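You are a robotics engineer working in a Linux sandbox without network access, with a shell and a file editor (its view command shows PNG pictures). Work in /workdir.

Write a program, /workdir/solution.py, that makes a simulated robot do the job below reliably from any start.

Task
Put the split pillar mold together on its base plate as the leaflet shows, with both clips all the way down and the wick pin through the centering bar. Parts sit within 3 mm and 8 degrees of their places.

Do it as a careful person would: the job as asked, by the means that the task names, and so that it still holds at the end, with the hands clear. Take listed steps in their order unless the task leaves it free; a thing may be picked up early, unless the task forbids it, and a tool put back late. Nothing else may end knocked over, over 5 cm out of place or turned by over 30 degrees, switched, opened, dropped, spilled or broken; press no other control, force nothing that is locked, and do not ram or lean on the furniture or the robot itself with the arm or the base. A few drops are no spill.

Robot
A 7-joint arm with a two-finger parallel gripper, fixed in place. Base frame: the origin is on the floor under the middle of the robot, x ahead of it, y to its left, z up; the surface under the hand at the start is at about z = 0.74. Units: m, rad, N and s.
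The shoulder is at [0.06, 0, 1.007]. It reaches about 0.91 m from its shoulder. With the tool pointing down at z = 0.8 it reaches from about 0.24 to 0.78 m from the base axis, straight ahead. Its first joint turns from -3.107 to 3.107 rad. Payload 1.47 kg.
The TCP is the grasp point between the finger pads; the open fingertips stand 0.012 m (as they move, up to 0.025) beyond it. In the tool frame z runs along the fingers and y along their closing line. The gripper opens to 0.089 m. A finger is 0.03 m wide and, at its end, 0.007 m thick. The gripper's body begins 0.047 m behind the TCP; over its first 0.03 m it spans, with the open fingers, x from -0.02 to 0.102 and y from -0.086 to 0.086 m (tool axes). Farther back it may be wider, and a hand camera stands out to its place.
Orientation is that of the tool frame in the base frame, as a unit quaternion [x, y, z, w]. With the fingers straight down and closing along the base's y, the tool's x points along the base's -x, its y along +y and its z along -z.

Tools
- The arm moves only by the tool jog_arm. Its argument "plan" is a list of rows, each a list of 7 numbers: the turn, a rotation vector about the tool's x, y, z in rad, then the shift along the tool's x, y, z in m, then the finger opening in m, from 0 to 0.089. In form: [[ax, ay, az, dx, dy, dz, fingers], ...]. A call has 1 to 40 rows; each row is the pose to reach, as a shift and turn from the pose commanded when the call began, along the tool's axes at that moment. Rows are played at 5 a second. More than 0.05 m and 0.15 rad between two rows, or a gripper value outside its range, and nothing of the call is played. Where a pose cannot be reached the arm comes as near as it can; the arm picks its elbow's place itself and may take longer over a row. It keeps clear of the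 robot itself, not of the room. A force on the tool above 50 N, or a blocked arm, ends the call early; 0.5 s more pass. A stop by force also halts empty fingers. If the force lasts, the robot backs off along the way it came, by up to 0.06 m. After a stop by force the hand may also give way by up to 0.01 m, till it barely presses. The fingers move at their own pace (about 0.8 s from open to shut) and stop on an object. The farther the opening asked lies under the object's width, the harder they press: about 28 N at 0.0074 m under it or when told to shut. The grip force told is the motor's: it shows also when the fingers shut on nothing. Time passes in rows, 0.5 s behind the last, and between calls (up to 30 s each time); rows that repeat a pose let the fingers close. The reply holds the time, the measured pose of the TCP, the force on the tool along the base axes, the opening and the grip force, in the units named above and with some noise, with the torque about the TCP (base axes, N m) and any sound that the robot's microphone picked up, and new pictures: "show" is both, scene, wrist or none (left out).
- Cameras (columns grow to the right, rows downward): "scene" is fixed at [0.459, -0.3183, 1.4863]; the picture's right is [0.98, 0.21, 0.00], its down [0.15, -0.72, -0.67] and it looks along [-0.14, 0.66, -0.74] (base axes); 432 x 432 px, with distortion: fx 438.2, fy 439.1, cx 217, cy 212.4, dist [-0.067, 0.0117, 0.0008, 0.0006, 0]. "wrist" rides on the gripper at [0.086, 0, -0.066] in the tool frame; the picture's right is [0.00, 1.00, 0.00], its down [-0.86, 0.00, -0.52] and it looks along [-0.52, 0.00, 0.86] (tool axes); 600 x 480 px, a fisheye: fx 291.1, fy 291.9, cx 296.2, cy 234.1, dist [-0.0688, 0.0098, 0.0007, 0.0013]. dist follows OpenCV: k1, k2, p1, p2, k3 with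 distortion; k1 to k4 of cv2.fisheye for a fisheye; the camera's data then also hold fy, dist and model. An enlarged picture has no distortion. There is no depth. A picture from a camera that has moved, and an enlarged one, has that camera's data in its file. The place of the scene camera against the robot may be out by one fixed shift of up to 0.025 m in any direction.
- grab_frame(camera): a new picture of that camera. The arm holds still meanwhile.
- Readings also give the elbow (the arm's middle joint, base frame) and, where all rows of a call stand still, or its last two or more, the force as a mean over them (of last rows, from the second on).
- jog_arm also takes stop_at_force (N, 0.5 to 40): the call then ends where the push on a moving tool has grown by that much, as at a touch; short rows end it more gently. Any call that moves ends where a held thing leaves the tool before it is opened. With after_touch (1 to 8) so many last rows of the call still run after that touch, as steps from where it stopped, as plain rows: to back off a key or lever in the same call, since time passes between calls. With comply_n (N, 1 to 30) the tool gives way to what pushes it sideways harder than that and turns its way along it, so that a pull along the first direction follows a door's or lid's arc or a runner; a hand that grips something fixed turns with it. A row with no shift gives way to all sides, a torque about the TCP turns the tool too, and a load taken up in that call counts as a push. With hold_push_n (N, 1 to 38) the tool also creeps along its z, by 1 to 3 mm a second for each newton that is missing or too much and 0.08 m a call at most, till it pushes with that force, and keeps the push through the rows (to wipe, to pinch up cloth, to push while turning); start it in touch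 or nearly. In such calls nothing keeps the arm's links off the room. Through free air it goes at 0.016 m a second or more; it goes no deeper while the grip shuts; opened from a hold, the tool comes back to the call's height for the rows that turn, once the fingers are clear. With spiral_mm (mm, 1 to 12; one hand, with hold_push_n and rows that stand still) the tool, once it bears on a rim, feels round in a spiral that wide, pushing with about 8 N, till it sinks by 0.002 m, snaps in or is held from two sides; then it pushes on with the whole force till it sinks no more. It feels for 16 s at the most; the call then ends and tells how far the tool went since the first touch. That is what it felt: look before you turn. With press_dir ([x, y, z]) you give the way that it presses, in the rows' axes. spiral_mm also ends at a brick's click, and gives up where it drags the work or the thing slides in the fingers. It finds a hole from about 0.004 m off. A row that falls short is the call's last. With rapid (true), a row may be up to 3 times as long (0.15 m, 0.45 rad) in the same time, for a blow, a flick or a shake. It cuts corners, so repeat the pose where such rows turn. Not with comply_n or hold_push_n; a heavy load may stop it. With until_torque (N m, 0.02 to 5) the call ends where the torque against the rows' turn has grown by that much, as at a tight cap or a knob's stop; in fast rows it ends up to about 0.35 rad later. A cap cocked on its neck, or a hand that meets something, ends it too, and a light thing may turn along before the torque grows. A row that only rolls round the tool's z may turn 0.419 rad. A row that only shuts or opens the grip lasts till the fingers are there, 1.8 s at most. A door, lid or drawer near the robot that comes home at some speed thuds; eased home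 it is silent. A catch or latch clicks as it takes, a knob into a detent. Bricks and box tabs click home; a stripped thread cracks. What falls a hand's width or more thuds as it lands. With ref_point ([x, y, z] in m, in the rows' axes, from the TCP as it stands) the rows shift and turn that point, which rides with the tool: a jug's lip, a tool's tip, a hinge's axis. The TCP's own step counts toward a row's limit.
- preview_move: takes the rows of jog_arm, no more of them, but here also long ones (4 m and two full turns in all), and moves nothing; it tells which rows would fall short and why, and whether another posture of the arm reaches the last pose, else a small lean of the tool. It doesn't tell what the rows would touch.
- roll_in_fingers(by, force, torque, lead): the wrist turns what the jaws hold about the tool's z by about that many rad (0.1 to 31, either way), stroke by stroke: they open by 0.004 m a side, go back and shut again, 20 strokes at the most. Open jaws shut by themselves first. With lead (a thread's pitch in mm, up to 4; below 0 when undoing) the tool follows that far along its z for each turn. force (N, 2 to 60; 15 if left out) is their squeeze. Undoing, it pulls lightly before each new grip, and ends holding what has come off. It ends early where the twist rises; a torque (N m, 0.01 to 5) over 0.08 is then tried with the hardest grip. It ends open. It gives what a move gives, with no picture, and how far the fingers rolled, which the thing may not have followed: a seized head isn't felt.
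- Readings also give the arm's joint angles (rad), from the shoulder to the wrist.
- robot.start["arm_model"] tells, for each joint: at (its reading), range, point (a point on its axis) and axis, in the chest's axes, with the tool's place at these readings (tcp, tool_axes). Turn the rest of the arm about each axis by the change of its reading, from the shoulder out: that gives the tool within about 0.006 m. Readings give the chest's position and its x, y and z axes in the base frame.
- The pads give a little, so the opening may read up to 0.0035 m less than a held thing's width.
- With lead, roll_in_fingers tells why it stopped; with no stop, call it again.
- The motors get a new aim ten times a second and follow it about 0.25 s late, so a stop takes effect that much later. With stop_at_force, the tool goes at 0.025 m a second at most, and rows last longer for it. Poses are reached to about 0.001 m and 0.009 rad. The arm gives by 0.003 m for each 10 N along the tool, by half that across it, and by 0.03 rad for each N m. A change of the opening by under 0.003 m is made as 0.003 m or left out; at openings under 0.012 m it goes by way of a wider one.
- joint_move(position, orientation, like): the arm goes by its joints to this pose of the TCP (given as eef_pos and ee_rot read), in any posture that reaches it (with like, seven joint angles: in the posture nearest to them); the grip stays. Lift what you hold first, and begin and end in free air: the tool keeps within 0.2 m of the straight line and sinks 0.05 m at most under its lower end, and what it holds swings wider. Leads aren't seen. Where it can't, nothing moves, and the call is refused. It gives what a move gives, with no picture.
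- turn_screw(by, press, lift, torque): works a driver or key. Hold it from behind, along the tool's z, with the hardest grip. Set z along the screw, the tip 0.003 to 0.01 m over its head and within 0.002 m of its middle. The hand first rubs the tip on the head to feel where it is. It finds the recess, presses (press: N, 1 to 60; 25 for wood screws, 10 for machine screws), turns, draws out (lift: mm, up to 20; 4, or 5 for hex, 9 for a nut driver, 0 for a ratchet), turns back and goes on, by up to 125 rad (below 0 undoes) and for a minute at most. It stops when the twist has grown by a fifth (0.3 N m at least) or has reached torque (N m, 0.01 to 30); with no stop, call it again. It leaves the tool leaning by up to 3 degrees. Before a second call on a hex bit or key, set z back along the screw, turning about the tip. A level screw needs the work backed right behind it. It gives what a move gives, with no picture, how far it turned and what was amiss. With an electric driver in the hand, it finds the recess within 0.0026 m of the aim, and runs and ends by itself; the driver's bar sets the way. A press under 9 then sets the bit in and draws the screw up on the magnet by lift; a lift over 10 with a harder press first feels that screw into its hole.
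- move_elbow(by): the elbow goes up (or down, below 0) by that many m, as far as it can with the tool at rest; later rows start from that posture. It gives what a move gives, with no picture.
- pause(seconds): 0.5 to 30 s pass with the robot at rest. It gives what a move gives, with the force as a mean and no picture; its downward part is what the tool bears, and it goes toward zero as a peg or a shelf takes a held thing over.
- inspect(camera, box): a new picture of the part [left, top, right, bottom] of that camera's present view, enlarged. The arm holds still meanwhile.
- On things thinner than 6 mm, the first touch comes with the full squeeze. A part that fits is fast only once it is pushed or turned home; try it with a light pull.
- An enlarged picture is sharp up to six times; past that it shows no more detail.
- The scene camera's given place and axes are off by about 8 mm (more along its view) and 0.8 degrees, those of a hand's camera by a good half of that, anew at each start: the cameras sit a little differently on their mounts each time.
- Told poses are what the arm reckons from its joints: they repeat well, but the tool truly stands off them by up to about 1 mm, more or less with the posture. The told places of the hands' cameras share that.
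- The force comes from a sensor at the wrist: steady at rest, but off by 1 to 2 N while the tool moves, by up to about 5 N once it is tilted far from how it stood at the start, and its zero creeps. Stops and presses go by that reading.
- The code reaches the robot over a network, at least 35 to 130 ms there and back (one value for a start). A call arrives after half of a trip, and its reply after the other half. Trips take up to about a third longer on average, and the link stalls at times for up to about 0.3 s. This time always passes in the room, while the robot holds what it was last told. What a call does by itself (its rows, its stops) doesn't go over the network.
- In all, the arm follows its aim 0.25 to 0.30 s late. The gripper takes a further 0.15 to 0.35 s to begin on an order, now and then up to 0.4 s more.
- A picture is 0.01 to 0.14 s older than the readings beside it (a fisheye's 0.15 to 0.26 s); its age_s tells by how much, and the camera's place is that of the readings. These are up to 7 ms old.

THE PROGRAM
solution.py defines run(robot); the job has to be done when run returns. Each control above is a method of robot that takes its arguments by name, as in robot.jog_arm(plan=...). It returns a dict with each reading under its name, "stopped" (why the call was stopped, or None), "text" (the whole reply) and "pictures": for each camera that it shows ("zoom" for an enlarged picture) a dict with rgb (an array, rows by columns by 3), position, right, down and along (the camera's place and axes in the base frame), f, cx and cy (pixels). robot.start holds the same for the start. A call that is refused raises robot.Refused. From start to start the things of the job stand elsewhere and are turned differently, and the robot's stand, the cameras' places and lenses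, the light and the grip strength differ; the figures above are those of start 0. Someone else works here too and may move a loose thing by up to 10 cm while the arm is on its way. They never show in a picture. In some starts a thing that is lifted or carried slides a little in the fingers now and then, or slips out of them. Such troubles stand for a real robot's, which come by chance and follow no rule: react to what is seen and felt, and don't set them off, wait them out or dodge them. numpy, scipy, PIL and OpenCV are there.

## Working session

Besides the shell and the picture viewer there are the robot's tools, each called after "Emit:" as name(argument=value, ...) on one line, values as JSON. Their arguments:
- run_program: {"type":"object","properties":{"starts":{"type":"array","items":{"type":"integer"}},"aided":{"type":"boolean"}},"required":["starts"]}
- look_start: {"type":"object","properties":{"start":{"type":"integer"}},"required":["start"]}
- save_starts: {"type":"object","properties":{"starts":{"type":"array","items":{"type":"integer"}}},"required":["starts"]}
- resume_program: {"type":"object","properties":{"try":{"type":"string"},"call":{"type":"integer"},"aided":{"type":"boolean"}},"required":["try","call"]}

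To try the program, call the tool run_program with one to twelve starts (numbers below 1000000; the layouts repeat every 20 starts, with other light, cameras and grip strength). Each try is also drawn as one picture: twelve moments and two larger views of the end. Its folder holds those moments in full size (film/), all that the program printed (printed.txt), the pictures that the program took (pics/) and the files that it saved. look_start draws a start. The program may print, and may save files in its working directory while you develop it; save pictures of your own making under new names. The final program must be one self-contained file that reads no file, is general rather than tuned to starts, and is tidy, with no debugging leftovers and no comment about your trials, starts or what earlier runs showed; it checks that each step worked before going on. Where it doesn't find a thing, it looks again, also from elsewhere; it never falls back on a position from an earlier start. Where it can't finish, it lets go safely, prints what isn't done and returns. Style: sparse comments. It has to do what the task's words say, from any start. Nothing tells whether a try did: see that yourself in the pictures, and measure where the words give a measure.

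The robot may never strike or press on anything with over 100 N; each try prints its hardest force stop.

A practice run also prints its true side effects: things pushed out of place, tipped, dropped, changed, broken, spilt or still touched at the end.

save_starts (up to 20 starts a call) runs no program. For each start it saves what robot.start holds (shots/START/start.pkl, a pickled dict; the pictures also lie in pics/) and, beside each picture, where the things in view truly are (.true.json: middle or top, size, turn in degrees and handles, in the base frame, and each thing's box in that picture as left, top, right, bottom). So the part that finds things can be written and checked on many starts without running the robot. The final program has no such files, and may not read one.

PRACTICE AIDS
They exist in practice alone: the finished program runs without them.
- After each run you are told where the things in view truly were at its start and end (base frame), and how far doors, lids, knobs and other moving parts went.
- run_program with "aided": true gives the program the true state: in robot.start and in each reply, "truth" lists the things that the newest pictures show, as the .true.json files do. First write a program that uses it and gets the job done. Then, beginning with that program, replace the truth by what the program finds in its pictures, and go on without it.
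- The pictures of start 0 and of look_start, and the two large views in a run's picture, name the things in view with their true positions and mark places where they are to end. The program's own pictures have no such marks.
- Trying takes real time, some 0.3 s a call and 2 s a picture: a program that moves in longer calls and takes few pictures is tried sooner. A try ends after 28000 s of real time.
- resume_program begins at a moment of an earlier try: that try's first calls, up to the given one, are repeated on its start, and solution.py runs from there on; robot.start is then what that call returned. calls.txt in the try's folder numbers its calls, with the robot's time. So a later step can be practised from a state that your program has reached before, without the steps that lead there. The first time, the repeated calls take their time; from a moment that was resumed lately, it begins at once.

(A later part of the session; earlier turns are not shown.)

```bash
cd /workdir/dev; cat p5_find.py p6_parts.py
```

```text
# ---------------------------------------------------------------- finding things on the table

def fingers(view):
    """The hand's pieces in the frame of its camera."""
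    T = inv(view.cam) @ view.tool
    return [apply(T, b) for b in finger_bodies(view.opening)]


def from_above(view, X, Y, z, pitch):
    """The picture laid on a grid at the height z, and where it shows anything."""
    mask = np.ones((view.h, view.w), np.uint8)
    for corners in fingers(view):
        outline = cv2.convexHull(np.clip(view.pixels(corners), -5000, 5000).astype(np.int32))
        cv2.fillConvexPoly(mask, outline, 0)
    mask = cv2.erode(mask, np.ones((int(0.04 * view.f[0]),) * 2, np.uint8))
    mask[:3] = mask[-3:] = mask[:, :3] = mask[:, -3:] = 0
    uv = view.project(np.stack([X, Y, np.full_like(X, z)], -1)).astype(np.float32)
    blur = max(0.3, 0.4 * pitch * view.f[0] / (view.cam[2, 3] - z))
    rgb = cv2.remap(cv2.GaussianBlur(view.rgb.astype(np.float32), (0, 0), blur), uv, None, cv2.INTER_LINEAR)
    return rgb, cv2.remap(mask, uv, None, cv2.INTER_NEAREST) > 0


class Grid:
    def __init__(self, low, high, pitch):
        self.low, self.pitch = np.asarray(low[:2]), pitch
        self.X, self.Y = np.meshgrid(np.arange(low[0], high[0], pitch), np.arange(low[1], high[1], pitch))

    def layers(self, views, z):
        """For each view: the part of the grid that it covers, its picture there, and where that is valid."""
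        for view in views:
            rays = (box((0, view.w), (0, view.h), (0,))[:, :2] - view.c) / view.f
            rays = np.c_[rays, np.ones(4)] @ view.cam[:3, :3].T
            hits = view.cam[:3, 3] + rays * (z - view.cam[2, 3]) / np.minimum(rays[:, 2:], -0.2)
            (x0, y0), (x1, y1) = np.maximum(self.cell([hits.min(0), hits.max(0)]), 0)
            area = np.s_[y0:y1, x0:x1]
            if min(self.X[area].shape) > 8:
                yield (area, *from_above(view, self.X[area], self.Y[area], z, self.pitch))

    def cell(self, P):
        return np.round((np.asarray(P)[..., :2] - self.low) / self.pitch).astype(int)

    def read(self, values, P):
        i, j = np.clip(self.cell(P), 0, np.array(values.shape[::-1]) - 1).T
        return values[j, i]


def extent(views):
    eyes = np.array([v.cam[:3, 3] for v in views])
    return eyes.min(0) - 0.35, eyes.max(0) + 0.35


def edge_strength(rgb, cue, directions):
    """For each direction, how clearly the colour changes by `cue` that way."""
    colour = np.log(cv2.GaussianBlur(rgb, (0, 0), 0.6) + 12)
    gx, gy = (cv2.Sobel(colour, cv2.CV_32F, *d) / 3 for d in ((1, 0), (0, 1)))
    if cue.any():
        g = gx @ cue + 1j * (gy @ cue)
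    else:
        mix = np.array([[0.24, 0.24, 0.24], [1.0, -1.0, 0.0], [0.58, 0.58, -1.15]]).T
        g = np.sqrt(((gx @ mix + 1j * (gy @ mix)) ** 2).sum(2))
    size = np.abs(g) + 1e-9
    maps = []
    for a in directions:
        c = (g.real * np.cos(a) + g.imag * np.sin(a)) / size
        c = np.maximum(c, 0) ** 2 if cue.any() else c * c
        maps.append(cv2.dilate((c * c * size / (size + 0.12)).astype(np.float32), np.ones((3, 3), np.uint8)))
    return np.array(maps)


def candidates(views, shape, rest, low, high, pitch, yaws, count):
    """The likeliest poses, between the corners low and high, of a shape that lies as `rest`."""
    P, way, cues = edge_points(shape, inv(hand((0, 0, 20), 0)) @ rest)
    P, way = apply(rest, P), way @ rest[:3, :3].T
    z = np.median(P[P[:, 2] >= np.percentile(P[:, 2], 50), 2])
    keep = (np.abs(P[:, 2] - z) < 0.012) & (np.abs(way[:, 2]) < 0.5)
    keep = np.flatnonzero(keep)[::max(1, keep.sum() // 60)]
    P, inward, cues = P[keep], np.arctan2(-way[keep, 0], way[keep, 1]), cues[keep]
    kinds, which = np.unique(cues, axis=0, return_inverse=True)
    pad = int(np.abs(P[:, :2]).max() * 1.42 / pitch) + 2
    grid = Grid(np.asarray(low[:2]) - pad * pitch, np.asarray(high[:2]) + pad * pitch, pitch)
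    directions = np.arange(16) * PI / 8
    maps = np.zeros((len(kinds), 16, *grid.X.shape), np.float32)
    seen = np.zeros(grid.X.shape, np.float32)
    for area, rgb, valid in grid.layers(views, z):
        seen[area] += valid
        for m, cue in zip(maps, kinds):
            m[(slice(None), *area)] += edge_strength(rgb, cue, directions) * valid
    maps *= 255 / np.maximum(seen, 1)
    maps = maps.astype(np.uint8)
    h, w = np.array(seen.shape) - 2 * pad
    best, best_yaw = np.zeros((h, w), np.uint16), np.zeros((h, w), np.float32)
    for yaw in yaws:
        total = np.zeros((h, w), np.uint16)
        cells = np.round(apply(upright(0, 0, 0, yaw), P)[:, :2] / pitch).astype(int) + pad
        for (i, j), a, k in zip(cells, inward, which.ravel()):
            total += maps[k, int(round((a + yaw) * 8 / PI)) % 16, j:j + h, i:i + w]
        best_yaw[total > best] = yaw
        best = np.maximum(best, total)
    found, clear = [], int(0.015 / pitch)
    for _ in range(count):
        j, i = np.unravel_index(best.argmax(), best.shape)
        T = upright(grid.X[j + pad, i + pad], grid.Y[j + pad, i + pad], 0, best_yaw[j, i]) @ rest
        found.append((best[j, i] / 255 / len(P), T))
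        best[max(j - clear, 0):j + clear, max(i - clear, 0):i + clear] = 0
    return found


def slid(T, x):
    """The pose T after a shift and a turn on the table."""
    return pose(T[:3, 3] + (x[0], x[1], 0), turn((0, 0, x[2])) @ T[:3, :3])


def fit_on_table(views, shape, T, reach, fine=0.25 * MM, others=()):
    """Refines the place and turn of a shape that rests on the table."""
    blockers = [fingers(v) + [apply(inv(v.cam), b) for b in others] for v in views]
    fit = Fit(lambda x: [(v, shape, inv(v.cam) @ slid(T, x), b) for v, b in zip(views, blockers)],
              [2 * reach, 2 * reach, 0.2], reach, fine)
    fit.pose = slid(T, fit.x)
    return fit


def fit_freely(views, shape, T, reach, fine=0.25 * MM):
    """Refines the whole pose of a shape."""
    at = lambda x: about(apply(T, shape.middle), nudge(x)) @ T
    blockers = [fingers(v) for v in views]
    fit = Fit(lambda x: [(v, shape, inv(v.cam) @ at(x), b) for v, b in zip(views, blockers)],
              [2 * reach] * 3 + [0.3] * 3, reach, fine)
    fit.pose = at(fit.x)
    return fit


class Ground:
    """A map of the bench: where it begins, as seen from the robot, and where unknown things stand on it."""

    def __init__(self, views, low, high):
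        self.grid = grid = Grid(low, high, 0.005)
        layers = [(area, np.log(rgb + 8) @ -BLUER, valid) for area, rgb, valid in grid.layers(views, TABLE)]
        wood = np.median(np.concatenate([warmth[valid] for _, warmth, valid in layers]))
        seen, votes, bare = np.zeros((3, *grid.X.shape))
        for area, warmth, valid in layers:
            seen[area] += valid
            votes[area] += valid * np.where(warmth > wood - 0.09, 1, -2)
            bare[area] += valid & (np.abs(warmth - wood - 0.03) < 0.17)
        top = cv2.morphologyEx((votes > 0).astype(np.uint8), cv2.MORPH_OPEN, np.ones((5, 5), np.uint8))
        _, labels, stats, _ = cv2.connectedComponentsWithStats(top)
        top = labels == 1 + stats[1:, cv2.CC_STAT_AREA].argmax()
        ray, radius = (np.arctan2(grid.Y, grid.X) * 25 + 80).astype(int), np.hypot(grid.X, grid.Y)
        edge = np.full(160, np.inf)
        np.minimum.at(edge, ray[top], radius[top])
        self.bench = radius >= minimum_filter1d(edge, 3)[ray]
        self.taken = cv2.morphologyEx((self.bench & (bare == 0)).astype(np.uint8), cv2.MORPH_OPEN, np.ones((2, 2), np.uint8))
        self.taken[radius < edge[ray] + 0.02] = 0
        self.bulky = cv2.morphologyEx(self.taken * (seen > 0), cv2.MORPH_OPEN, np.ones((21, 21), np.uint8))
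        self.inland = cv2.distanceTransform(self.bench.astype(np.uint8), cv2.DIST_L2, 3) * grid.pitch

    def forget(self, p, radius):
        cv2.circle(self.taken, self.grid.cell(p).tolist(), int(radius / self.grid.pitch), 0, -1)

    def relief(self, solids):
        """The height of the bench with these convex solids on it, each widened by 2 cm."""
        height = (TABLE + 0.18 * self.taken).astype(np.float32)
        for corners in solids:
            mask = cv2.fillConvexPoly(np.zeros_like(self.taken), cv2.convexHull(self.grid.cell(corners).astype(np.int32)), 1)
            height = np.maximum(height, mask * np.float32(corners[:, 2].max()))
        return cv2.dilate(height, cv2.getStructuringElement(cv2.MORPH_ELLIPSE, (9, 9)))

    def free_spots(self, relief, allowed, size):
        """Spots among the allowed cells with this much room round them, the roomiest first."""
        room = cv2.distanceTransform((self.bench & (relief < TABLE + MM)).astype(np.uint8), cv2.DIST_L2, 3)
        room *= self.grid.pitch * allowed
        spots = []
        while len(spots) < 8 and room.max() > size:
            j, i = np.unravel_index(room.argmax(), room.shape)
            spots.append(np.array([self.grid.X[j, i], self.grid.Y[j, i], TABLE]))
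            cv2.circle(room, (int(i), int(j)), int(0.05 / self.grid.pitch), 0, -1)
        return spots


# ---------------------------------------------------------------- the parts and their seats

class Grip:
    """A way to take a part to its seat (mm): the point between the two faces, the hand's heading, their
    distance, the opening on the way in, and where the point lies on the pad (along it and from its tip)."""

    def __init__(self, point, heading, width, gap, pad, cost=0, pitches=(0, 0.1, -0.1, 0.2, -0.2, 0.3, -0.3, 0.4, 0.5)):
        self.point, self.pad = np.array(point) * MM, np.array(pad) * MM
        self.heading, self.width, self.gap, self.cost, self.pitches = heading, width * MM, gap * MM, cost, pitches

    def hand(self, pitch):
        """The pose of the hand in the part's frame."""
        x = self.pad[0] or -0.008 * np.clip(pitch / 0.2, -1, 1)
        return hand(self.point, self.heading, pitch) @ pose((-x, 0, self.pad[1] - reach_of_fingers(self.width)))


class Faces:
    """Two faces to take a part by however it lies (mm): the hand's heading, their distance, the opening
    on the way in, and two corners of the patch midway between them."""

    def __init__(self, heading, width, gap, low, high, cost=0):
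        self.heading, self.width, self.gap, self.cost = heading, width * MM, gap * MM, cost
        self.patch = lattice(low, high, 2.5) * MM

    def hand(self, heading, pitch, clear):
        """The hand in the part's frame that covers most of the patch while it is clear, and the share covered."""
        G = hand(self.patch.mean(0), heading, pitch) @ pose((0, 0, -reach_of_fingers(self.width)))
        tips = lattice((-0.03, 0, -0.03), (0.03, 0, 0.03), 0.0015)
        Q = apply(inv(hand(self.patch.mean(0), heading, pitch)), self.patch) - tips[:, None]
        share = ((np.abs(Q[..., 0]) < 0.014) & (np.abs(Q[..., 2] + 0.018) < 0.017)).mean(1)
        share *= (share * len(self.patch) > 3) & clear(apply(G, hand_corners(self.width) + tips[:, None]))
        k = np.argmax(share - np.linalg.norm(tips, axis=1) * (share > 0))
        return G @ pose(tips[k]), share[k]


def snug(grip):
    """The same grip for a tight spot, with the fingers opened only just enough."""
    other = copy(grip)
    other.gap, other.cost = max(grip.width + 0.0065, 0.013), grip.cost + 2
    return other


class Kind:
    """A kind of part. `turns` counts its turns about the upright that look alike, `tips` are the turns
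    that leave it lying, and a two-ended part is the same upside down."""

    def __init__(self, name, shape, turns, grips=(), faces=(), tips=(), two_ended=False, foot=0, top=None):
        self.name, self.shape, self.top, self.two_ended = name, shape, top or shape, two_ended
        self.grips, self.faces = [*grips, *map(snug, grips)], [*faces, *map(snug, faces)]
        self.corners, self.height = shape.corners, shape.corners[:, 2].max()
        self.radius = np.hypot(self.corners[:, 0], self.corners[:, 1]).max()
        self.turns, self.round = turns, turns > 2
        self.spins = [upright(0, 0, 0, a) for a in np.arange(turns) * 2 * PI / turns]
        self.rests = [pose(UP * (TABLE + foot * MM)), *map(shape.lying, tips)]

    def yaws(self, rest):
        if abs(rest[2, 2]) < 0.99:
            return np.arange(0, 2 * PI, min(0.2, 0.004 / self.shape.size))
        return [0.0] if self.round else np.arange(0, 2 * PI / self.turns, min(0.2, 0.004 / self.radius))

    def flipped(self, T):
        return T @ about(self.shape.middle, pose(R=turn((PI, 0, 0))))

    def settled(self, T):
        """The pose T, set exactly on the table if it nearly rests there."""
        if self.two_ended and T[2, 2] < -0.7:
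            T = self.flipped(T)
        if self.round:
            T = T @ upright(0, 0, 0, -np.arctan2(T[2, 0], T[2, 1]))
        for rest in self.rests:
            X = upright(0, 0, 0, yaw_of(T @ inv(rest))) @ rest
            X = shifted(X, (apply(T, self.shape.middle) - apply(X, self.shape.middle)) * (1, 1, 0))
            if np.abs(apply(X, self.corners) - apply(T, self.corners)).max() < 0.003:
                return X
        return T


SIDE, BACK, OVER = (PI / 2, 0, 0), (-PI / 2, 0, 0), (PI, 0, 0)
PLATE = Kind('base plate', plate_shape(), 2)
SEAL = Kind('seal', seal_shape(), 24, [Grip((0, 0, 10), 0, 39, 56, (0, 5))],
            [Faces(0, 39, 54, (0, 0, 2), (0, 0, 14))], [SIDE], True)
PIN = Kind('wick pin', pin_shape(), 24,
           [Grip((0, 0, 112), 0, 4, 26, (0, 15)),
            *(Grip((0, 0, z), 0, 4, 16, (-11.5, 3.5), 3, (-0.8, -0.9, -1.0)) for z in (85, 70, 105))],
           [Faces(0, 4, 16, (0, 0, z), (0, 0, z + 30), k) for k, z in enumerate((35, 60, 90))], [(1.66, 0, 0)], foot=14)
HALF = Kind('half', half_shape(), 1,
            [Grip((0, 1, 94), -PI / 2, 48.5, 62, (-11.5, 5.5)), Grip((0, 1, 94), PI / 2, 48.5, 62, (11.5, 5.5), 2)],
            [Faces(PI / 2, 71.6, 86, (0, 0.5, 42), (0, 4.5, 74))], [SIDE, BACK], top=rim_shape())
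CLIP = Kind('clip', clip_shape(), 1, [Grip((0, 0, 43), PI, 17.5, 32, (-8, 13)), Grip((0, 0, 49), 0, 17.5, 32, (10, 9), 4)],
            [Faces(heading, width, width + 10, (-x, -y, z), (x, y, z + 30)) for z in (1, 27)
             for heading, width, x, y in ((0, 17.5, 5.5, 0), (PI / 2, 12.7, 0, 8))],
            [SIDE, (0, PI / 2, 0), (0, -PI / 2, 0)], True)
COLLAR = Kind('collar', collar_shape(), 24, [Grip((0, 0, 14), 0, 56.5, 72, (0, 8))],
              [Faces(0, 56.5, 71, (0, 0, 1), (0, 0, 26.5))], [SIDE, OVER])
BAR = Kind('centering bar', bar_shape(), 2, [Grip((0, 0, 12.5), 0, 16, 32, (0, 4.8))],
           [Faces(PI / 2, 79.6, 89, (0, -7.5, 0.5), (0, 7.5, 16)),
            *(Faces(0, 16, 26, (x - 14, 0, 9), (x + 14, 0, 16), 6) for x in (0, -24, 24))], [SIDE, OVER])
PUSHER = Grip((0, 0, 0), 0, 3, 3, (0, 0))
HOLDER = Shape([Body(lathe((42, -14), (42, 8)))])
THROAT = throat_shape()


class Seat:
    """Where a part ends on the plate, how high over that it is free, and the force that stops it."""

    def __init__(self, kind, x, z, yaw, free, force, push_fit=False):
        self.kind, self.free, self.force, self.push_fit = kind, free * MM, force, push_fit
        self.pose = upright(0, 0, 0.013, yaw) @ pose((x * MM, 0, z * MM))
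        self.part = None


def leaflet_steps():
    return [[Seat(SEAL, 0, 0, 0, free=8, force=5, push_fit=True)],
            [Seat(PIN, 0, 8, 0, free=9, force=5)],
            [Seat(HALF, 0, 0, yaw, free=19, force=6) for yaw in (0, PI)],
            [Seat(CLIP, 33.6, 18, yaw, free=70, force=8, push_fit=True) for yaw in (0, PI)],
            [Seat(COLLAR, 0, 89, 0, free=12, force=6)],
            [Seat(BAR, 0, 110.4, 0, free=30, force=5)]]


class Part:
    def __init__(self, kind):
        self.kind, self.pose, self.seat = kind, None, None
        self.misses = []

    @property
    def middle(self):
        return apply(self.pose, self.kind.shape.middle)

    @property
    def solids(self):
        return [apply(self.pose, b.corners) for b in self.kind.shape.bodies]


class Plan:
    """A way to move a part: the grip, the hand in the part's frame, and where the part ends,
    which is a pose on the plate if there is a seat and a pose on the table if there is none."""

    def __init__(self, cost, grip, hand, goal, seat=None):
        self.cost, self.grip, self.hand, self.goal, self.seat = cost, grip, hand, goal, seat
```

```bash
cd /workdir/dev; cat p7_bench.py p8_plan.py
```

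```text
# ---------------------------------------------------------------- what is where

class Bench:
    """Knows where the parts are, and moves the camera to find out."""
    FREE = TABLE + 0.18
    GOOD = 0.42

    def __init__(self, robot):
        self.arm = Arm(robot)
        self.chain = self.arm.chain
        self.steps = leaflet_steps()
        self.seats = [seat for step in self.steps for seat in step]
        self.parts = [Part(seat.kind) for seat in self.seats]
        self.plate = Part(PLATE)
        self.holder = self.ground = self.held = self.in_hand = None
        self.calibrated = False
        self.chance = np.random.default_rng(0)
        scene = View(robot.start['pictures']['scene']).told
        self.ahead = self.chain.azimuth(scene[:3, 3] + scene[:3, 2] * (TABLE - scene[2, 3]) / scene[2, 2])

    def within_reach(self, H):
        """The pose H, leaning outward as far as is needed to reach it."""
        az = self.chain.azimuth(H[:3, 3])
        for lean in np.arange(0, 0.55, 0.1):
            X = pose(H[:3, 3], turn(lean * np.array([np.sin(az), -np.cos(az), 0])) @ H[:3, :3])
            if self.chain.solve(X) is not None:
                return X
        return None

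    def over(self, H):
        """The pose over H at which the hand and what it holds pass above everything."""
        lowest = H[2, 3] - 0.03
        if self.held:
            lowest = min(lowest, apply(H @ self.in_hand, self.held.kind.corners)[:, 2].min())
        high = shifted(H, UP * max(0, self.FREE - lowest))
        X = self.within_reach(high)
        if X is None:
            X = self.within_reach(pose(self.chain.around(self.chain.azimuth(H[:3, 3]), 0.6, high[2, 3]), H[:3, :3]))
        return X

    def rise(self):
        X = self.over(self.arm.aim)
        if X is not None and X[2, 3] > self.arm.aim[2, 3] + MM:
            self.arm.move(X)

    def go(self, H):
        """Travels through free air to H. Returns whether the hand arrived."""
        if H is None or self.chain.solve(H) is None:
            return False
        self.rise()
        if self.arm.travel(H):
            return True
        az = self.chain.azimuth(self.arm.aim[:3, 3] + H[:3, 3])
        self.arm.travel(hand(self.chain.around(az, 0.45, TABLE + 0.33), az + PI))
        return self.arm.travel(H)

    def pictures(self, H, spots, margin):
        """Goes to H and returns a picture of each spot, or none if the arm cannot get there."""
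        if not self.go(H):
            return []
        self.arm.move()
        return [self.arm.look(spot, margin) for spot in spots]

    def overview(self, az, radius):
        """The pose from which the camera looks straight down on this spot."""
        return self.within_reach(hand(self.chain.around(az, np.clip(radius - 0.04, 0.34, 0.68), TABLE + 0.32), az + PI, 0.54))

    def surveys(self):
        """Looks the bench over, each time wider and from other places. Yields the pictures."""
        for radius, span in ((0.5, 0.9), (0.42, 1.2), (0.62, 1.1)):
            azimuths = self.ahead + np.linspace(-span, span, 1 + int(round(2 * span / 0.3)))
            if self.chain.azimuth(self.arm.aim[:3, 3]) > self.ahead:
                azimuths = azimuths[::-1]
            views = []
            for az in azimuths:
                spots = [self.chain.around(az, radius + d, TABLE) for d in (-0.1, 0.15)]
                views += self.pictures(self.overview(az, radius), spots, 0.17)
            if views:
                yield views

    def is_twin(self, part, T):
        """Whether the pose T is that of the other part of this kind."""
        return any(np.linalg.norm(p.middle - apply(T, p.kind.shape.middle)) < 0.015
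                   for p in self.parts if p is not part and p.kind is part.kind and p.pose is not None)

    def worth(self, part, fit):
        """The score of a fit, which counts less on a large thing like the leaflet with its drawings."""
        middle = apply(fit.pose, part.kind.shape.middle)
        doubtful = self.ground and part is not self.plate and self.ground.grid.read(self.ground.bulky, middle)
        return 0 if self.is_twin(part, fit.pose) else fit.score * (0.6 if doubtful else 1)

    def matches(self, part, views, rests, more=()):
        """Likely poses of a part that lies in one of these ways, each with its score, the best first."""
        kind, coarse = part.kind, 2.4 if part is self.plate else 1
        guesses = [g for rest in rests
                   for g in candidates(views, kind.shape, rest, *extent(views), 1.25 * MM * coarse, kind.yaws(rest), 6)]
        found = []
        for match, T in (*guesses, *((0.5, T) for T in more)):
            near = [v for v in views if v.inside(v.project(apply(T, kind.shape.middle)), -30)]
            if near and not self.is_twin(part, T):
                fit = fit_on_table(near, kind.shape, T, 3 * MM * coarse, 0.5 * MM * coarse)
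                missed = sum(apart(X, T) < 0.01 for X in part.misses)
                found.append((match * self.worth(part, fit) * 0.8 ** missed, fit.pose))
        return sorted(found, key=lambda f: -f[0])

    def detect(self, part, views):
        """Sets the pose of a part that stands upright in these pictures. Returns whether it does."""
        found = self.matches(part, views, part.kind.rests[:1])
        if found and found[0][0] > 0.27:
            part.pose = found[0][1]
        return part.pose is not None

    def calibrate(self, views):
        """Finds the true place of the hand's camera from pictures of the plate from all sides."""
        P = self.plate.pose
        near = [v for v in views if v.inside(v.project(P[:3, 3]))]
        for k, heading in enumerate(self.chain.azimuth(P[:3, 3]) + PI + np.linspace(-2.4, 2.4, 5)):
            H = self.within_reach(hand(P[:3, 3] + UP * (0.26 if k % 2 else 0.21), heading))
            near += self.pictures(H, [apply(P, PLATE.corners)], 0.02)
        mount = self.arm.mount
        fit = Fit(lambda x: [(v, PLATE.shape, inv(v.tool @ mount @ nudge(x[3:])) @ slid(P, x), fingers(v)) for v in near],
                  [0.01, 0.01, 0.05, 0.005, 0.005, 0.007, 0.008, 0.008, 0.008], 16 * MM, 0.3 * MM)
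        self.calibrated = fit.score > self.GOOD
        if not self.calibrated:
            self.plate.misses.append(P)
            self.plate.pose = None
            return
        self.arm.mount, self.plate.pose = mount @ nudge(fit.x[3:]), slid(P, fit.x)
        for view in views:
            view.cam = view.tool @ self.arm.mount

    def find_all(self):
        for views in self.surveys():
            for _ in range(3):
                if not self.calibrated and self.detect(self.plate, views):
                    self.calibrate(views)
            if self.calibrated:
                self.ground = self.ground or Ground(views, *extent(views))
                if all([p.pose is not None or self.detect(p, views) for p in self.parts]):
                    break
        if not self.calibrated:
            raise GiveUp('the base plate was not found')
        self.take_stock()

    def take_stock(self):
        """Notes the pin's holder, and takes the known things off the map of unknown ones."""
        for p in (self.plate, *self.parts):
            if p.pose is not None:
                self.ground.forget(p.middle, p.kind.radius + 0.025)
                if p.kind is PIN and p.pose[2, 2] > 0.99 and apart(p.pose, self.plate.pose) > 0.05:
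                    self.holder = p.pose
                    self.ground.forget(p.middle, 0.06)

    def examine(self, part, T):
        """Looks from all sides at what may be a part near the pose T. Returns how well it fits, and its pose."""
        kind, shape = part.kind, part.kind.shape
        spot, views = apply(T, shape.middle), []
        lowest = max(TABLE + 0.21, spot[2] + 0.12) if not self.held else TABLE + 0.33
        for heading in self.chain.azimuth(spot) + PI + np.array([-2.3, -0.8, 0.8, 2.3]):
            H = hand(np.r_[spot[:2] - 0.05 * np.array([np.cos(heading), np.sin(heading)]), lowest], heading)
            views += self.pictures(self.within_reach(H), [spot], shape.size + 0.025)
        if not views:
            return 0, T
        base = max(0, apply(T, shape.corners)[:, 2].min() - TABLE)
        guesses = [T] + [X for rest in kind.rests for z in (0, 0.012, 0.024)
                         for _, X in candidates(views, shape, shifted(rest, UP * (base + z)), spot - 0.03, spot + 0.03,
                                                1.5 * MM, kind.yaws(rest), 2)]
        fits = [fit_freely(views, shape, X, 6 * MM, 0.4 * MM) for X in guesses]
        worth = lambda fit: self.worth(part, fit)
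        best = max(fits, key=worth)
        for _ in range(20):
            if worth(best) < 0.55:
                shake = nudge(self.chance.normal(0, [0.005] * 3 + [0.25] * 3))
                X = about(apply(best.pose, shape.middle), shake) @ best.pose
                best = max(best, fit_freely(views, shape, X, 6 * MM, 0.4 * MM), key=worth)
        T = best.pose
        if kind is COLLAR:
            T = max(T, kind.flipped(T), key=lambda X: Fit(
                lambda x: [(v, THROAT, inv(v.cam) @ X @ pose(x), ()) for v in views], [0.0005] * 3, MM, 0.4 * MM).score)
        return worth(best), kind.settled(T)

    def find_again(self, part, spot):
        """Looks for a part round this spot first, then all over the bench. Returns whether it was found."""
        def sweeps():
            az, radius = self.chain.azimuth(spot), self.chain.radius(spot)
            yield [v for side in (-0.06, 0.06)
                   for v in self.pictures(self.overview(az + side / radius, radius), [np.r_[spot[:2], TABLE]], 0.2)]
            yield from self.surveys()

        part.pose, best = None, (0, None)
        seats = [self.plate.pose @ s.pose for s in self.seats if s.kind is part.kind and not s.part]
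        for views in filter(None, sweeps()):
            tried = []
            for match, T in self.matches(part, views, part.kind.rests, seats):
                middle = apply(T, part.kind.shape.middle)
                if match > 0.14 and len(tried) < 3 and all(np.linalg.norm(middle - p) > 0.03 for p in tried):
                    tried.append(middle)
                    best = max(best, self.examine(part, T), key=lambda found: found[0])
                    if best[0] > 0.45:
                        break
            if best[0] > 0.38:
                part.pose = best[1]
                self.take_stock()
                return True
        return False

    def move_plate(self, T):
        for p in self.parts:
            if p.seat:
                p.pose = T @ p.seat.pose
        self.plate.pose = T

    def see(self, part, reach):
        """Refines the place and turn of a part at rest. Returns whether it is there."""
        others = []
        if part is self.plate:
            others = [solid for p in self.parts if p.seat for solid in p.solids]
            if self.held:
                others += [apply(self.arm.tool @ self.in_hand, b.corners) for b in self.held.kind.shape.bodies]
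        view = self.arm.look(apply(part.pose, part.kind.corners), 0.006 + reach)
        fits = [fit_on_table([view], part.kind.shape, part.pose, r, others=others) for r in (reach, 3 * reach)]
        fit = max(fits, key=lambda f: f.score)
        expected = np.linalg.norm(fit.x[:2]) < 0.003
        if fit.score < (0.75 if expected else 1) * self.GOOD or fit.count < 25:
            return False
        if part is self.plate:
            self.move_plate(fit.pose)
        part.pose = fit.pose
        return True

    def see_plate(self):
        """Brings the pose of the plate up to date. Returns whether that took no search."""
        if self.see(self.plate, 3 * MM):
            return True
        before = self.plate.pose
        if not self.find_again(self.plate, before[:3, 3]):
            self.plate.pose = before
            raise GiveUp('the base plate was not found again')
        turned = abs(wrap(yaw_of(self.plate.pose) - yaw_of(before))) > PI / 2
        self.move_plate(self.plate.pose @ upright(0, 0, 0, PI * turned))
        return False

    def inspect_seat(self, part, home):
        """Measures a part against its place `home` on the plate. Returns whether it sits there, or None if unseen."""
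        arm, kind = self.arm, part.kind
        for swing in (0, 1.0, -2.0):
            top = apply(self.plate.pose @ home, (0, 0, kind.height))
            if swing or apart(arm.aim, pose(top)) > 0.06:
                self.go(self.over(hand(top, heading_of(arm.aim) + swing)))
            arm.move()
            self.see(self.plate, 3 * MM)
            T = self.plate.pose @ home
            view = arm.look(apply(T, kind.corners), 0.012)
            blockers = fingers(view)
            fits = [Fit(lambda x: [(view, kind.top, inv(view.cam) @ T @ nudge(x + (0, 0, z, 0, 0, 0)), blockers)],
                        [0.001, 0.001, 0.005, 0.03, 0.03, 0.05], 3 * MM) for z in (0, 0.006)]
            k = int(fits[1].score > fits[0].score + 0.03)
            if fits[k].score > self.GOOD:
                x = fits[k].x + (0, 0, 0.006 * k, 0, 0, 0)
                part.pose = T @ nudge(x)
                return bool(np.hypot(*x[:2]) < 0.0025 and np.linalg.norm(x[3:]) < 0.1 and x[2] < 0.005)
        return None


# ---------------------------------------------------------------- grips and routes

class Planner:
    """Finds ways to move one part, with everything else standing as the bench knows it."""

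    def __init__(self, bench, part, ignoring=None):
        self.bench, self.chain, self.ground, self.part, self.kind = bench, bench.chain, bench.ground, part, part.kind
        self.plate = bench.plate.pose
        others = [p for p in bench.parts if p not in (part, ignoring) and p.pose is not None]
        loose = [(p.kind.shape, p.pose) for p in others if not p.seat]
        built = [(p.kind.shape, p.pose) for p in (bench.plate, *others) if p is bench.plate or p.seat]
        if bench.holder is not None:
            loose.append((HOLDER, bench.holder))
        self.loose = np.vstack([np.zeros((1, 3))] + [columns(*thing) for thing in loose])
        self.built = np.vstack([columns(*thing) for thing in built])
        self.relief = self.ground.relief([apply(T, b.corners) for shape, T in loose + built for b in shape.bodies])

    def clear(self, corners):
        """Whether the hand's corners stay over the table, the plate and its rim."""
        x, y, z = np.moveaxis(apply(inv(self.plate), corners), -1, 0)
        z = z - 0.013 * ((np.abs(x) < 0.0655) & (np.abs(y) < 0.0505)) - 0.0066 * (np.hypot(x, y) < 0.03)
        return (z[..., :16].min(-1) > 0.0008) & (z[..., 16:].min(-1) > 0.005)

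    def risk(self, H, grip, seating=False):
        """The cost of bringing the hand down to H."""
        boxes = hand_boxes(grip.gap)
        room = min(clearance(self.loose, H, boxes), clearance(self.built, H, boxes[2 * seating:]))
        if room < 0.002 or not (seating or self.clear(apply(H, hand_corners(grip.width)))):
            return np.inf
        if seating and clearance(self.built, H, hand_boxes(grip.width)[:2]) < 0.001:
            room = 0.005
        rim = [(x, y, -0.06) for x in (0.07, 0.1, 0.13) for y in (-0.03, 0, 0.03)]
        rim += [(0, s * (grip.gap / 2 + y), -0.04) for s in (1, -1) for y in (0.03, 0.055)]
        unknown = self.ground.grid.read(self.ground.taken, apply(H, rim)).mean()
        return np.interp(room, (0.002, 0.005, 0.025), (8, 3, 0)) + 6 * unknown

    def strain(self, H, lift):
        """The cost of the arm's posture from H to `lift` over it."""
        postures = [self.chain.solve(shifted(H, UP * z)) for z in (0, lift)]
        if any(q is None for q in postures):
            return np.inf
        if leaning(H):
            under = self.chain.underside(postures[0])
            if (under[:, 2] < self.ground.grid.read(self.relief, under) + 0.008).any() or self.bench.over(H) is None:
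                return np.inf
        return 2 * max(abs(q[2]) for q in postures)

    def whim(self):
        """A random cost that grows with the failures, so that the same grip is not tried over and over."""
        return self.bench.chance.random() * 1.5 * len(self.part.misses)

    def to_seat(self, seat, T=None):
        """The cheapest way to take the part, from where it is or from the pose T, to a seat, or None."""
        kind, T = self.kind, self.part.pose if T is None else T
        az = self.chain.azimuth(T[:3, 3])
        options = []
        for grip in kind.grips:
            for pitch in grip.pitches:
                G = grip.hand(pitch)
                for spin in kind.spins:
                    H = T @ spin @ G
                    if abs(H[2, 1]) < 0.5 and H[2, 2] < -0.5:
                        cost = grip.cost + 10 * abs(pitch) + 10 * abs(H[2, 1]) + 0.2 * np.cos(heading_of(H) - az) ** 2
                        options.append((cost + self.risk(H, grip) + self.whim(), grip, spin, G))
        best = Plan(np.inf, None, None, None)
        for cost, grip, spin, G in sorted(options, key=lambda o: o[0]):
            if cost >= best.cost:
                break
            begin = T @ spin @ G
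            cost += self.strain(begin, 0.06)
            if cost >= best.cost:
                continue
            ends = [(self.plate @ seat.pose @ s @ G, s) for s in kind.spins]
            ends = [(self.risk(H, grip, True) + 0.1 * abs(wrap(heading_of(H) - heading_of(begin))), H, s) for H, s in ends]
            for more, H, s in sorted(ends, key=lambda e: e[0]):
                if cost + more < best.cost:
                    more += self.strain(H, seat.free + 0.04)
                if cost + more < best.cost:
                    best = Plan(cost + more, grip, spin @ G, seat.pose @ s @ inv(spin), seat)
        return best if best.grip else None

    def turnovers(self):
        """Yields grips that can set the part down, with their cost and the hand's pitch at the end."""
        kind, T = self.kind, self.part.pose
        down, ways = -T[2, :3], 12 if kind.round else 2
        for faces in kind.faces:
            for heading in faces.heading + PI / 2 * kind.round + np.arange(ways) * 2 * PI / ways:
                ahead, askew, _ = down @ turn((0, 0, heading))
                for pitch in (0, 0.2, -0.2, -0.35, -0.45, -0.55, 0.4, 0.7, 1.1) if abs(askew) < 0.6 else ():
                    angle = np.arctan2(-ahead, -down[2]) + pitch
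                    for quarters in (-1, 1) if kind is PIN else (-1, 0, 1, 2):
                        end = wrap(angle - quarters * PI / 2)
                        if not -0.56 < end < 1.4:
                            continue
                        X = kind.shape.lying(rotvec(hand(UP, 0, end) @ inv(hand(UP, heading, angle))))
                        G, share = faces.hand(heading, angle, lambda P: self.clear(apply(T, P)) & self.clear(apply(X, P)))
                        if share and clearance(kind.corners, G, hand_boxes(faces.gap)[2:]) > 0.003:
                            to_go = quarters % 2 if kind.two_ended else abs(quarters)
                            cost = faces.cost + 25 * to_go + 3 * (abs(pitch) + abs(end)) + 10 * abs(askew) - 5 * share
                            yield cost + self.risk(T @ G, faces) + self.whim(), faces, G, X

    def aside(self, keep_off=None):
        """The cheapest way to set the part down on a free spot, as near to upright as one grip allows, or None."""
        grid = self.ground.grid
        radius = self.chain.radius((grid.X, grid.Y))
        near = np.hypot(grid.X - self.plate[0, 3], grid.Y - self.plate[1, 3]) < 0.4
        if keep_off is not None:
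            near &= np.hypot(grid.X - keep_off[0], grid.Y - keep_off[1]) > 0.15
        spots = self.ground.free_spots(self.relief, near & (np.abs(radius - 0.53) < 0.1), self.kind.shape.size)
        best = Plan(np.inf, None, None, None)
        for cost, faces, G, X in sorted(self.turnovers(), key=lambda o: o[0]):
            if cost >= best.cost - 4:
                break
            cost += self.strain(self.part.pose @ G, 0.06)
            for rank, spot in enumerate(spots):
                for swing in (0, 0.6, -0.6, 1.3, -1.3):
                    T = upright(*spot[:2], 0, self.chain.azimuth(spot) + PI + swing) @ X
                    more = 0.3 * rank + abs(swing) + 3 * apart(T, self.part.pose)
                    if cost + more < best.cost:
                        more += self.risk(T @ G, faces)
                    if cost + more < best.cost:
                        more += self.strain(T @ G, 0.08)
                    if cost + more < best.cost and self.kind is PIN:
                        more += 10 * (self.to_seat(next(s for s in self.bench.seats if s.kind is PIN), T) is None)
                    if cost + more < best.cost:
                        best = Plan(cost + more, faces, G, T)
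        return best if best.grip else None

    def shove(self):
        """The hand's poses at both ends of the best push that gets the part into the open, or None."""
        grid, middle = self.ground.grid, self.part.middle
        body = np.vstack([apply(self.part.pose, lattice(b.corners.min(0), b.corners.max(0), 0.008))
                          for b in self.kind.shape.bodies])
        things = np.vstack([self.loose, self.built])
        nearest = cKDTree(things[things[:, 2] > body[:, 2].min(), :2])
        room = lambda shift: nearest.query((body + shift)[:, :2], distance_upper_bound=0.1)[0].min(initial=0.05)
        options = []
        for a in np.arange(24) * PI / 12:
            way = np.array([np.cos(a), np.sin(a), 0])
            along, across, _ = ((body - middle) @ turn(UP * a)).T
            behind = middle + way * (along[np.abs(across) < PUSHER.gap / 2 + 0.013].min() - 0.02)
            rub = min(room(way * d) for d in (0.01, 0.02, 0.035, 0.05)) < min(room(0), 0.003)
            end = body + way * 0.06
            if rub or grid.read(self.ground.inland, end).min() < 0.03 or grid.read(self.ground.taken, end).any():
                continue
            for heading, z in product((a, a + PI), TABLE + np.array([0.003, 0.016, 0.023])):
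                begin = hand(np.r_[behind[:2], z + reach_of_fingers(PUSHER.gap)], heading)
                cost = 0.2 * (z - TABLE) / MM - 200 * room(way * 0.06) + 30 * abs(self.chain.radius(end.mean(0)) - 0.5)
                cost += max(self.risk(shifted(begin, way * d), PUSHER) for d in np.arange(0, 0.066, 0.013))
                if z < body[:, 2].max() - 0.003:
                    options.append((cost + self.whim(), begin, shifted(begin, way * 0.065)))
        for cost, *ends in sorted(options, key=lambda o: o[0]):
            if cost + sum(self.strain(H, 0.06) for H in ends) < np.inf:
                return ends
        return None

    def route(self, B):
        """Poses that carry the held part to over the hand pose B, no higher than the things on the way demand."""
        arm, grid = self.bench.arm, self.ground.grid
        A, held = arm.aim, self.bench.in_hand
        boxes = (*hand_boxes(arm.opening), ((-0.12, -0.12, -0.3), (0.12, 0.12, -0.2)))
        points = np.vstack([lattice(low, high, 0.02 if high[2] > -0.1 else 0.04) for low, high in boxes]
                           + [apply(held, lattice(b.corners.min(0), b.corners.max(0), 0.015)) for b in self.kind.shape.bodies])
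        way = (B - A)[:3, 3] * (1, 1, 0)
        beside = np.cross(UP, way) / max(np.linalg.norm(way), 0.1)
        t = np.linspace(0, 1, 61)
        short = wrap(heading_of(B) - heading_of(A))
        options = []
        for swing in (short, short - 2 * PI * np.sign(short)):
            lean = rotvec(inv(A) @ upright(0, 0, 0, -swing) @ B)
            for bulge in (0, 0.04, -0.04, 0.08, -0.08, 0.13, -0.13):
                for first, last in ((0, 1), (0, 0.5), (0.5, 1), (0.3, 0.7)):
                    share = np.clip((t - first) / (last - first), 0, 1)
                    P = A[:3, 3] + np.outer(t, way) + np.outer(np.sin(PI * t) * bulge, beside)
                    path = [pose(p, turn(UP * swing * s) @ A[:3, :3] @ turn(lean * s)) for p, s in zip(P, share)]
                    lifts = [(grid.read(self.relief, Q) - Q[:, 2]).max() for Q in (apply(H, points) for H in path)]
                    z = maximum_filter1d(P[:, 2] + 0.022 + lifts, 5)
                    z[-3:] = np.maximum(z[-3:], B[2, 3])
                    brink = (grid.read(self.ground.inland, P) < 0.05).mean()
                    cost = z.mean() + 0.1 * brink + 0.1 * abs(bulge) + 0.004 * abs(swing) + 0.002 * (last - first < 1)
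                    options.append((cost, [pose(np.r_[H[:2, 3], h], H[:3, :3]) for H, h in zip(path, z)]))
        for _, path in sorted(options, key=lambda o: o[0]):
            q = np.array(arm.now['joint angles'])
            limit = max(abs(q[2]), abs(self.chain.solve(B)[2])) + 0.4
            for H in path[::4]:
                q = self.chain.refine(H, q)
                if q is None or abs(q[2]) > limit:
                    break
            else:
                return paced([A, *path])
        return None
```

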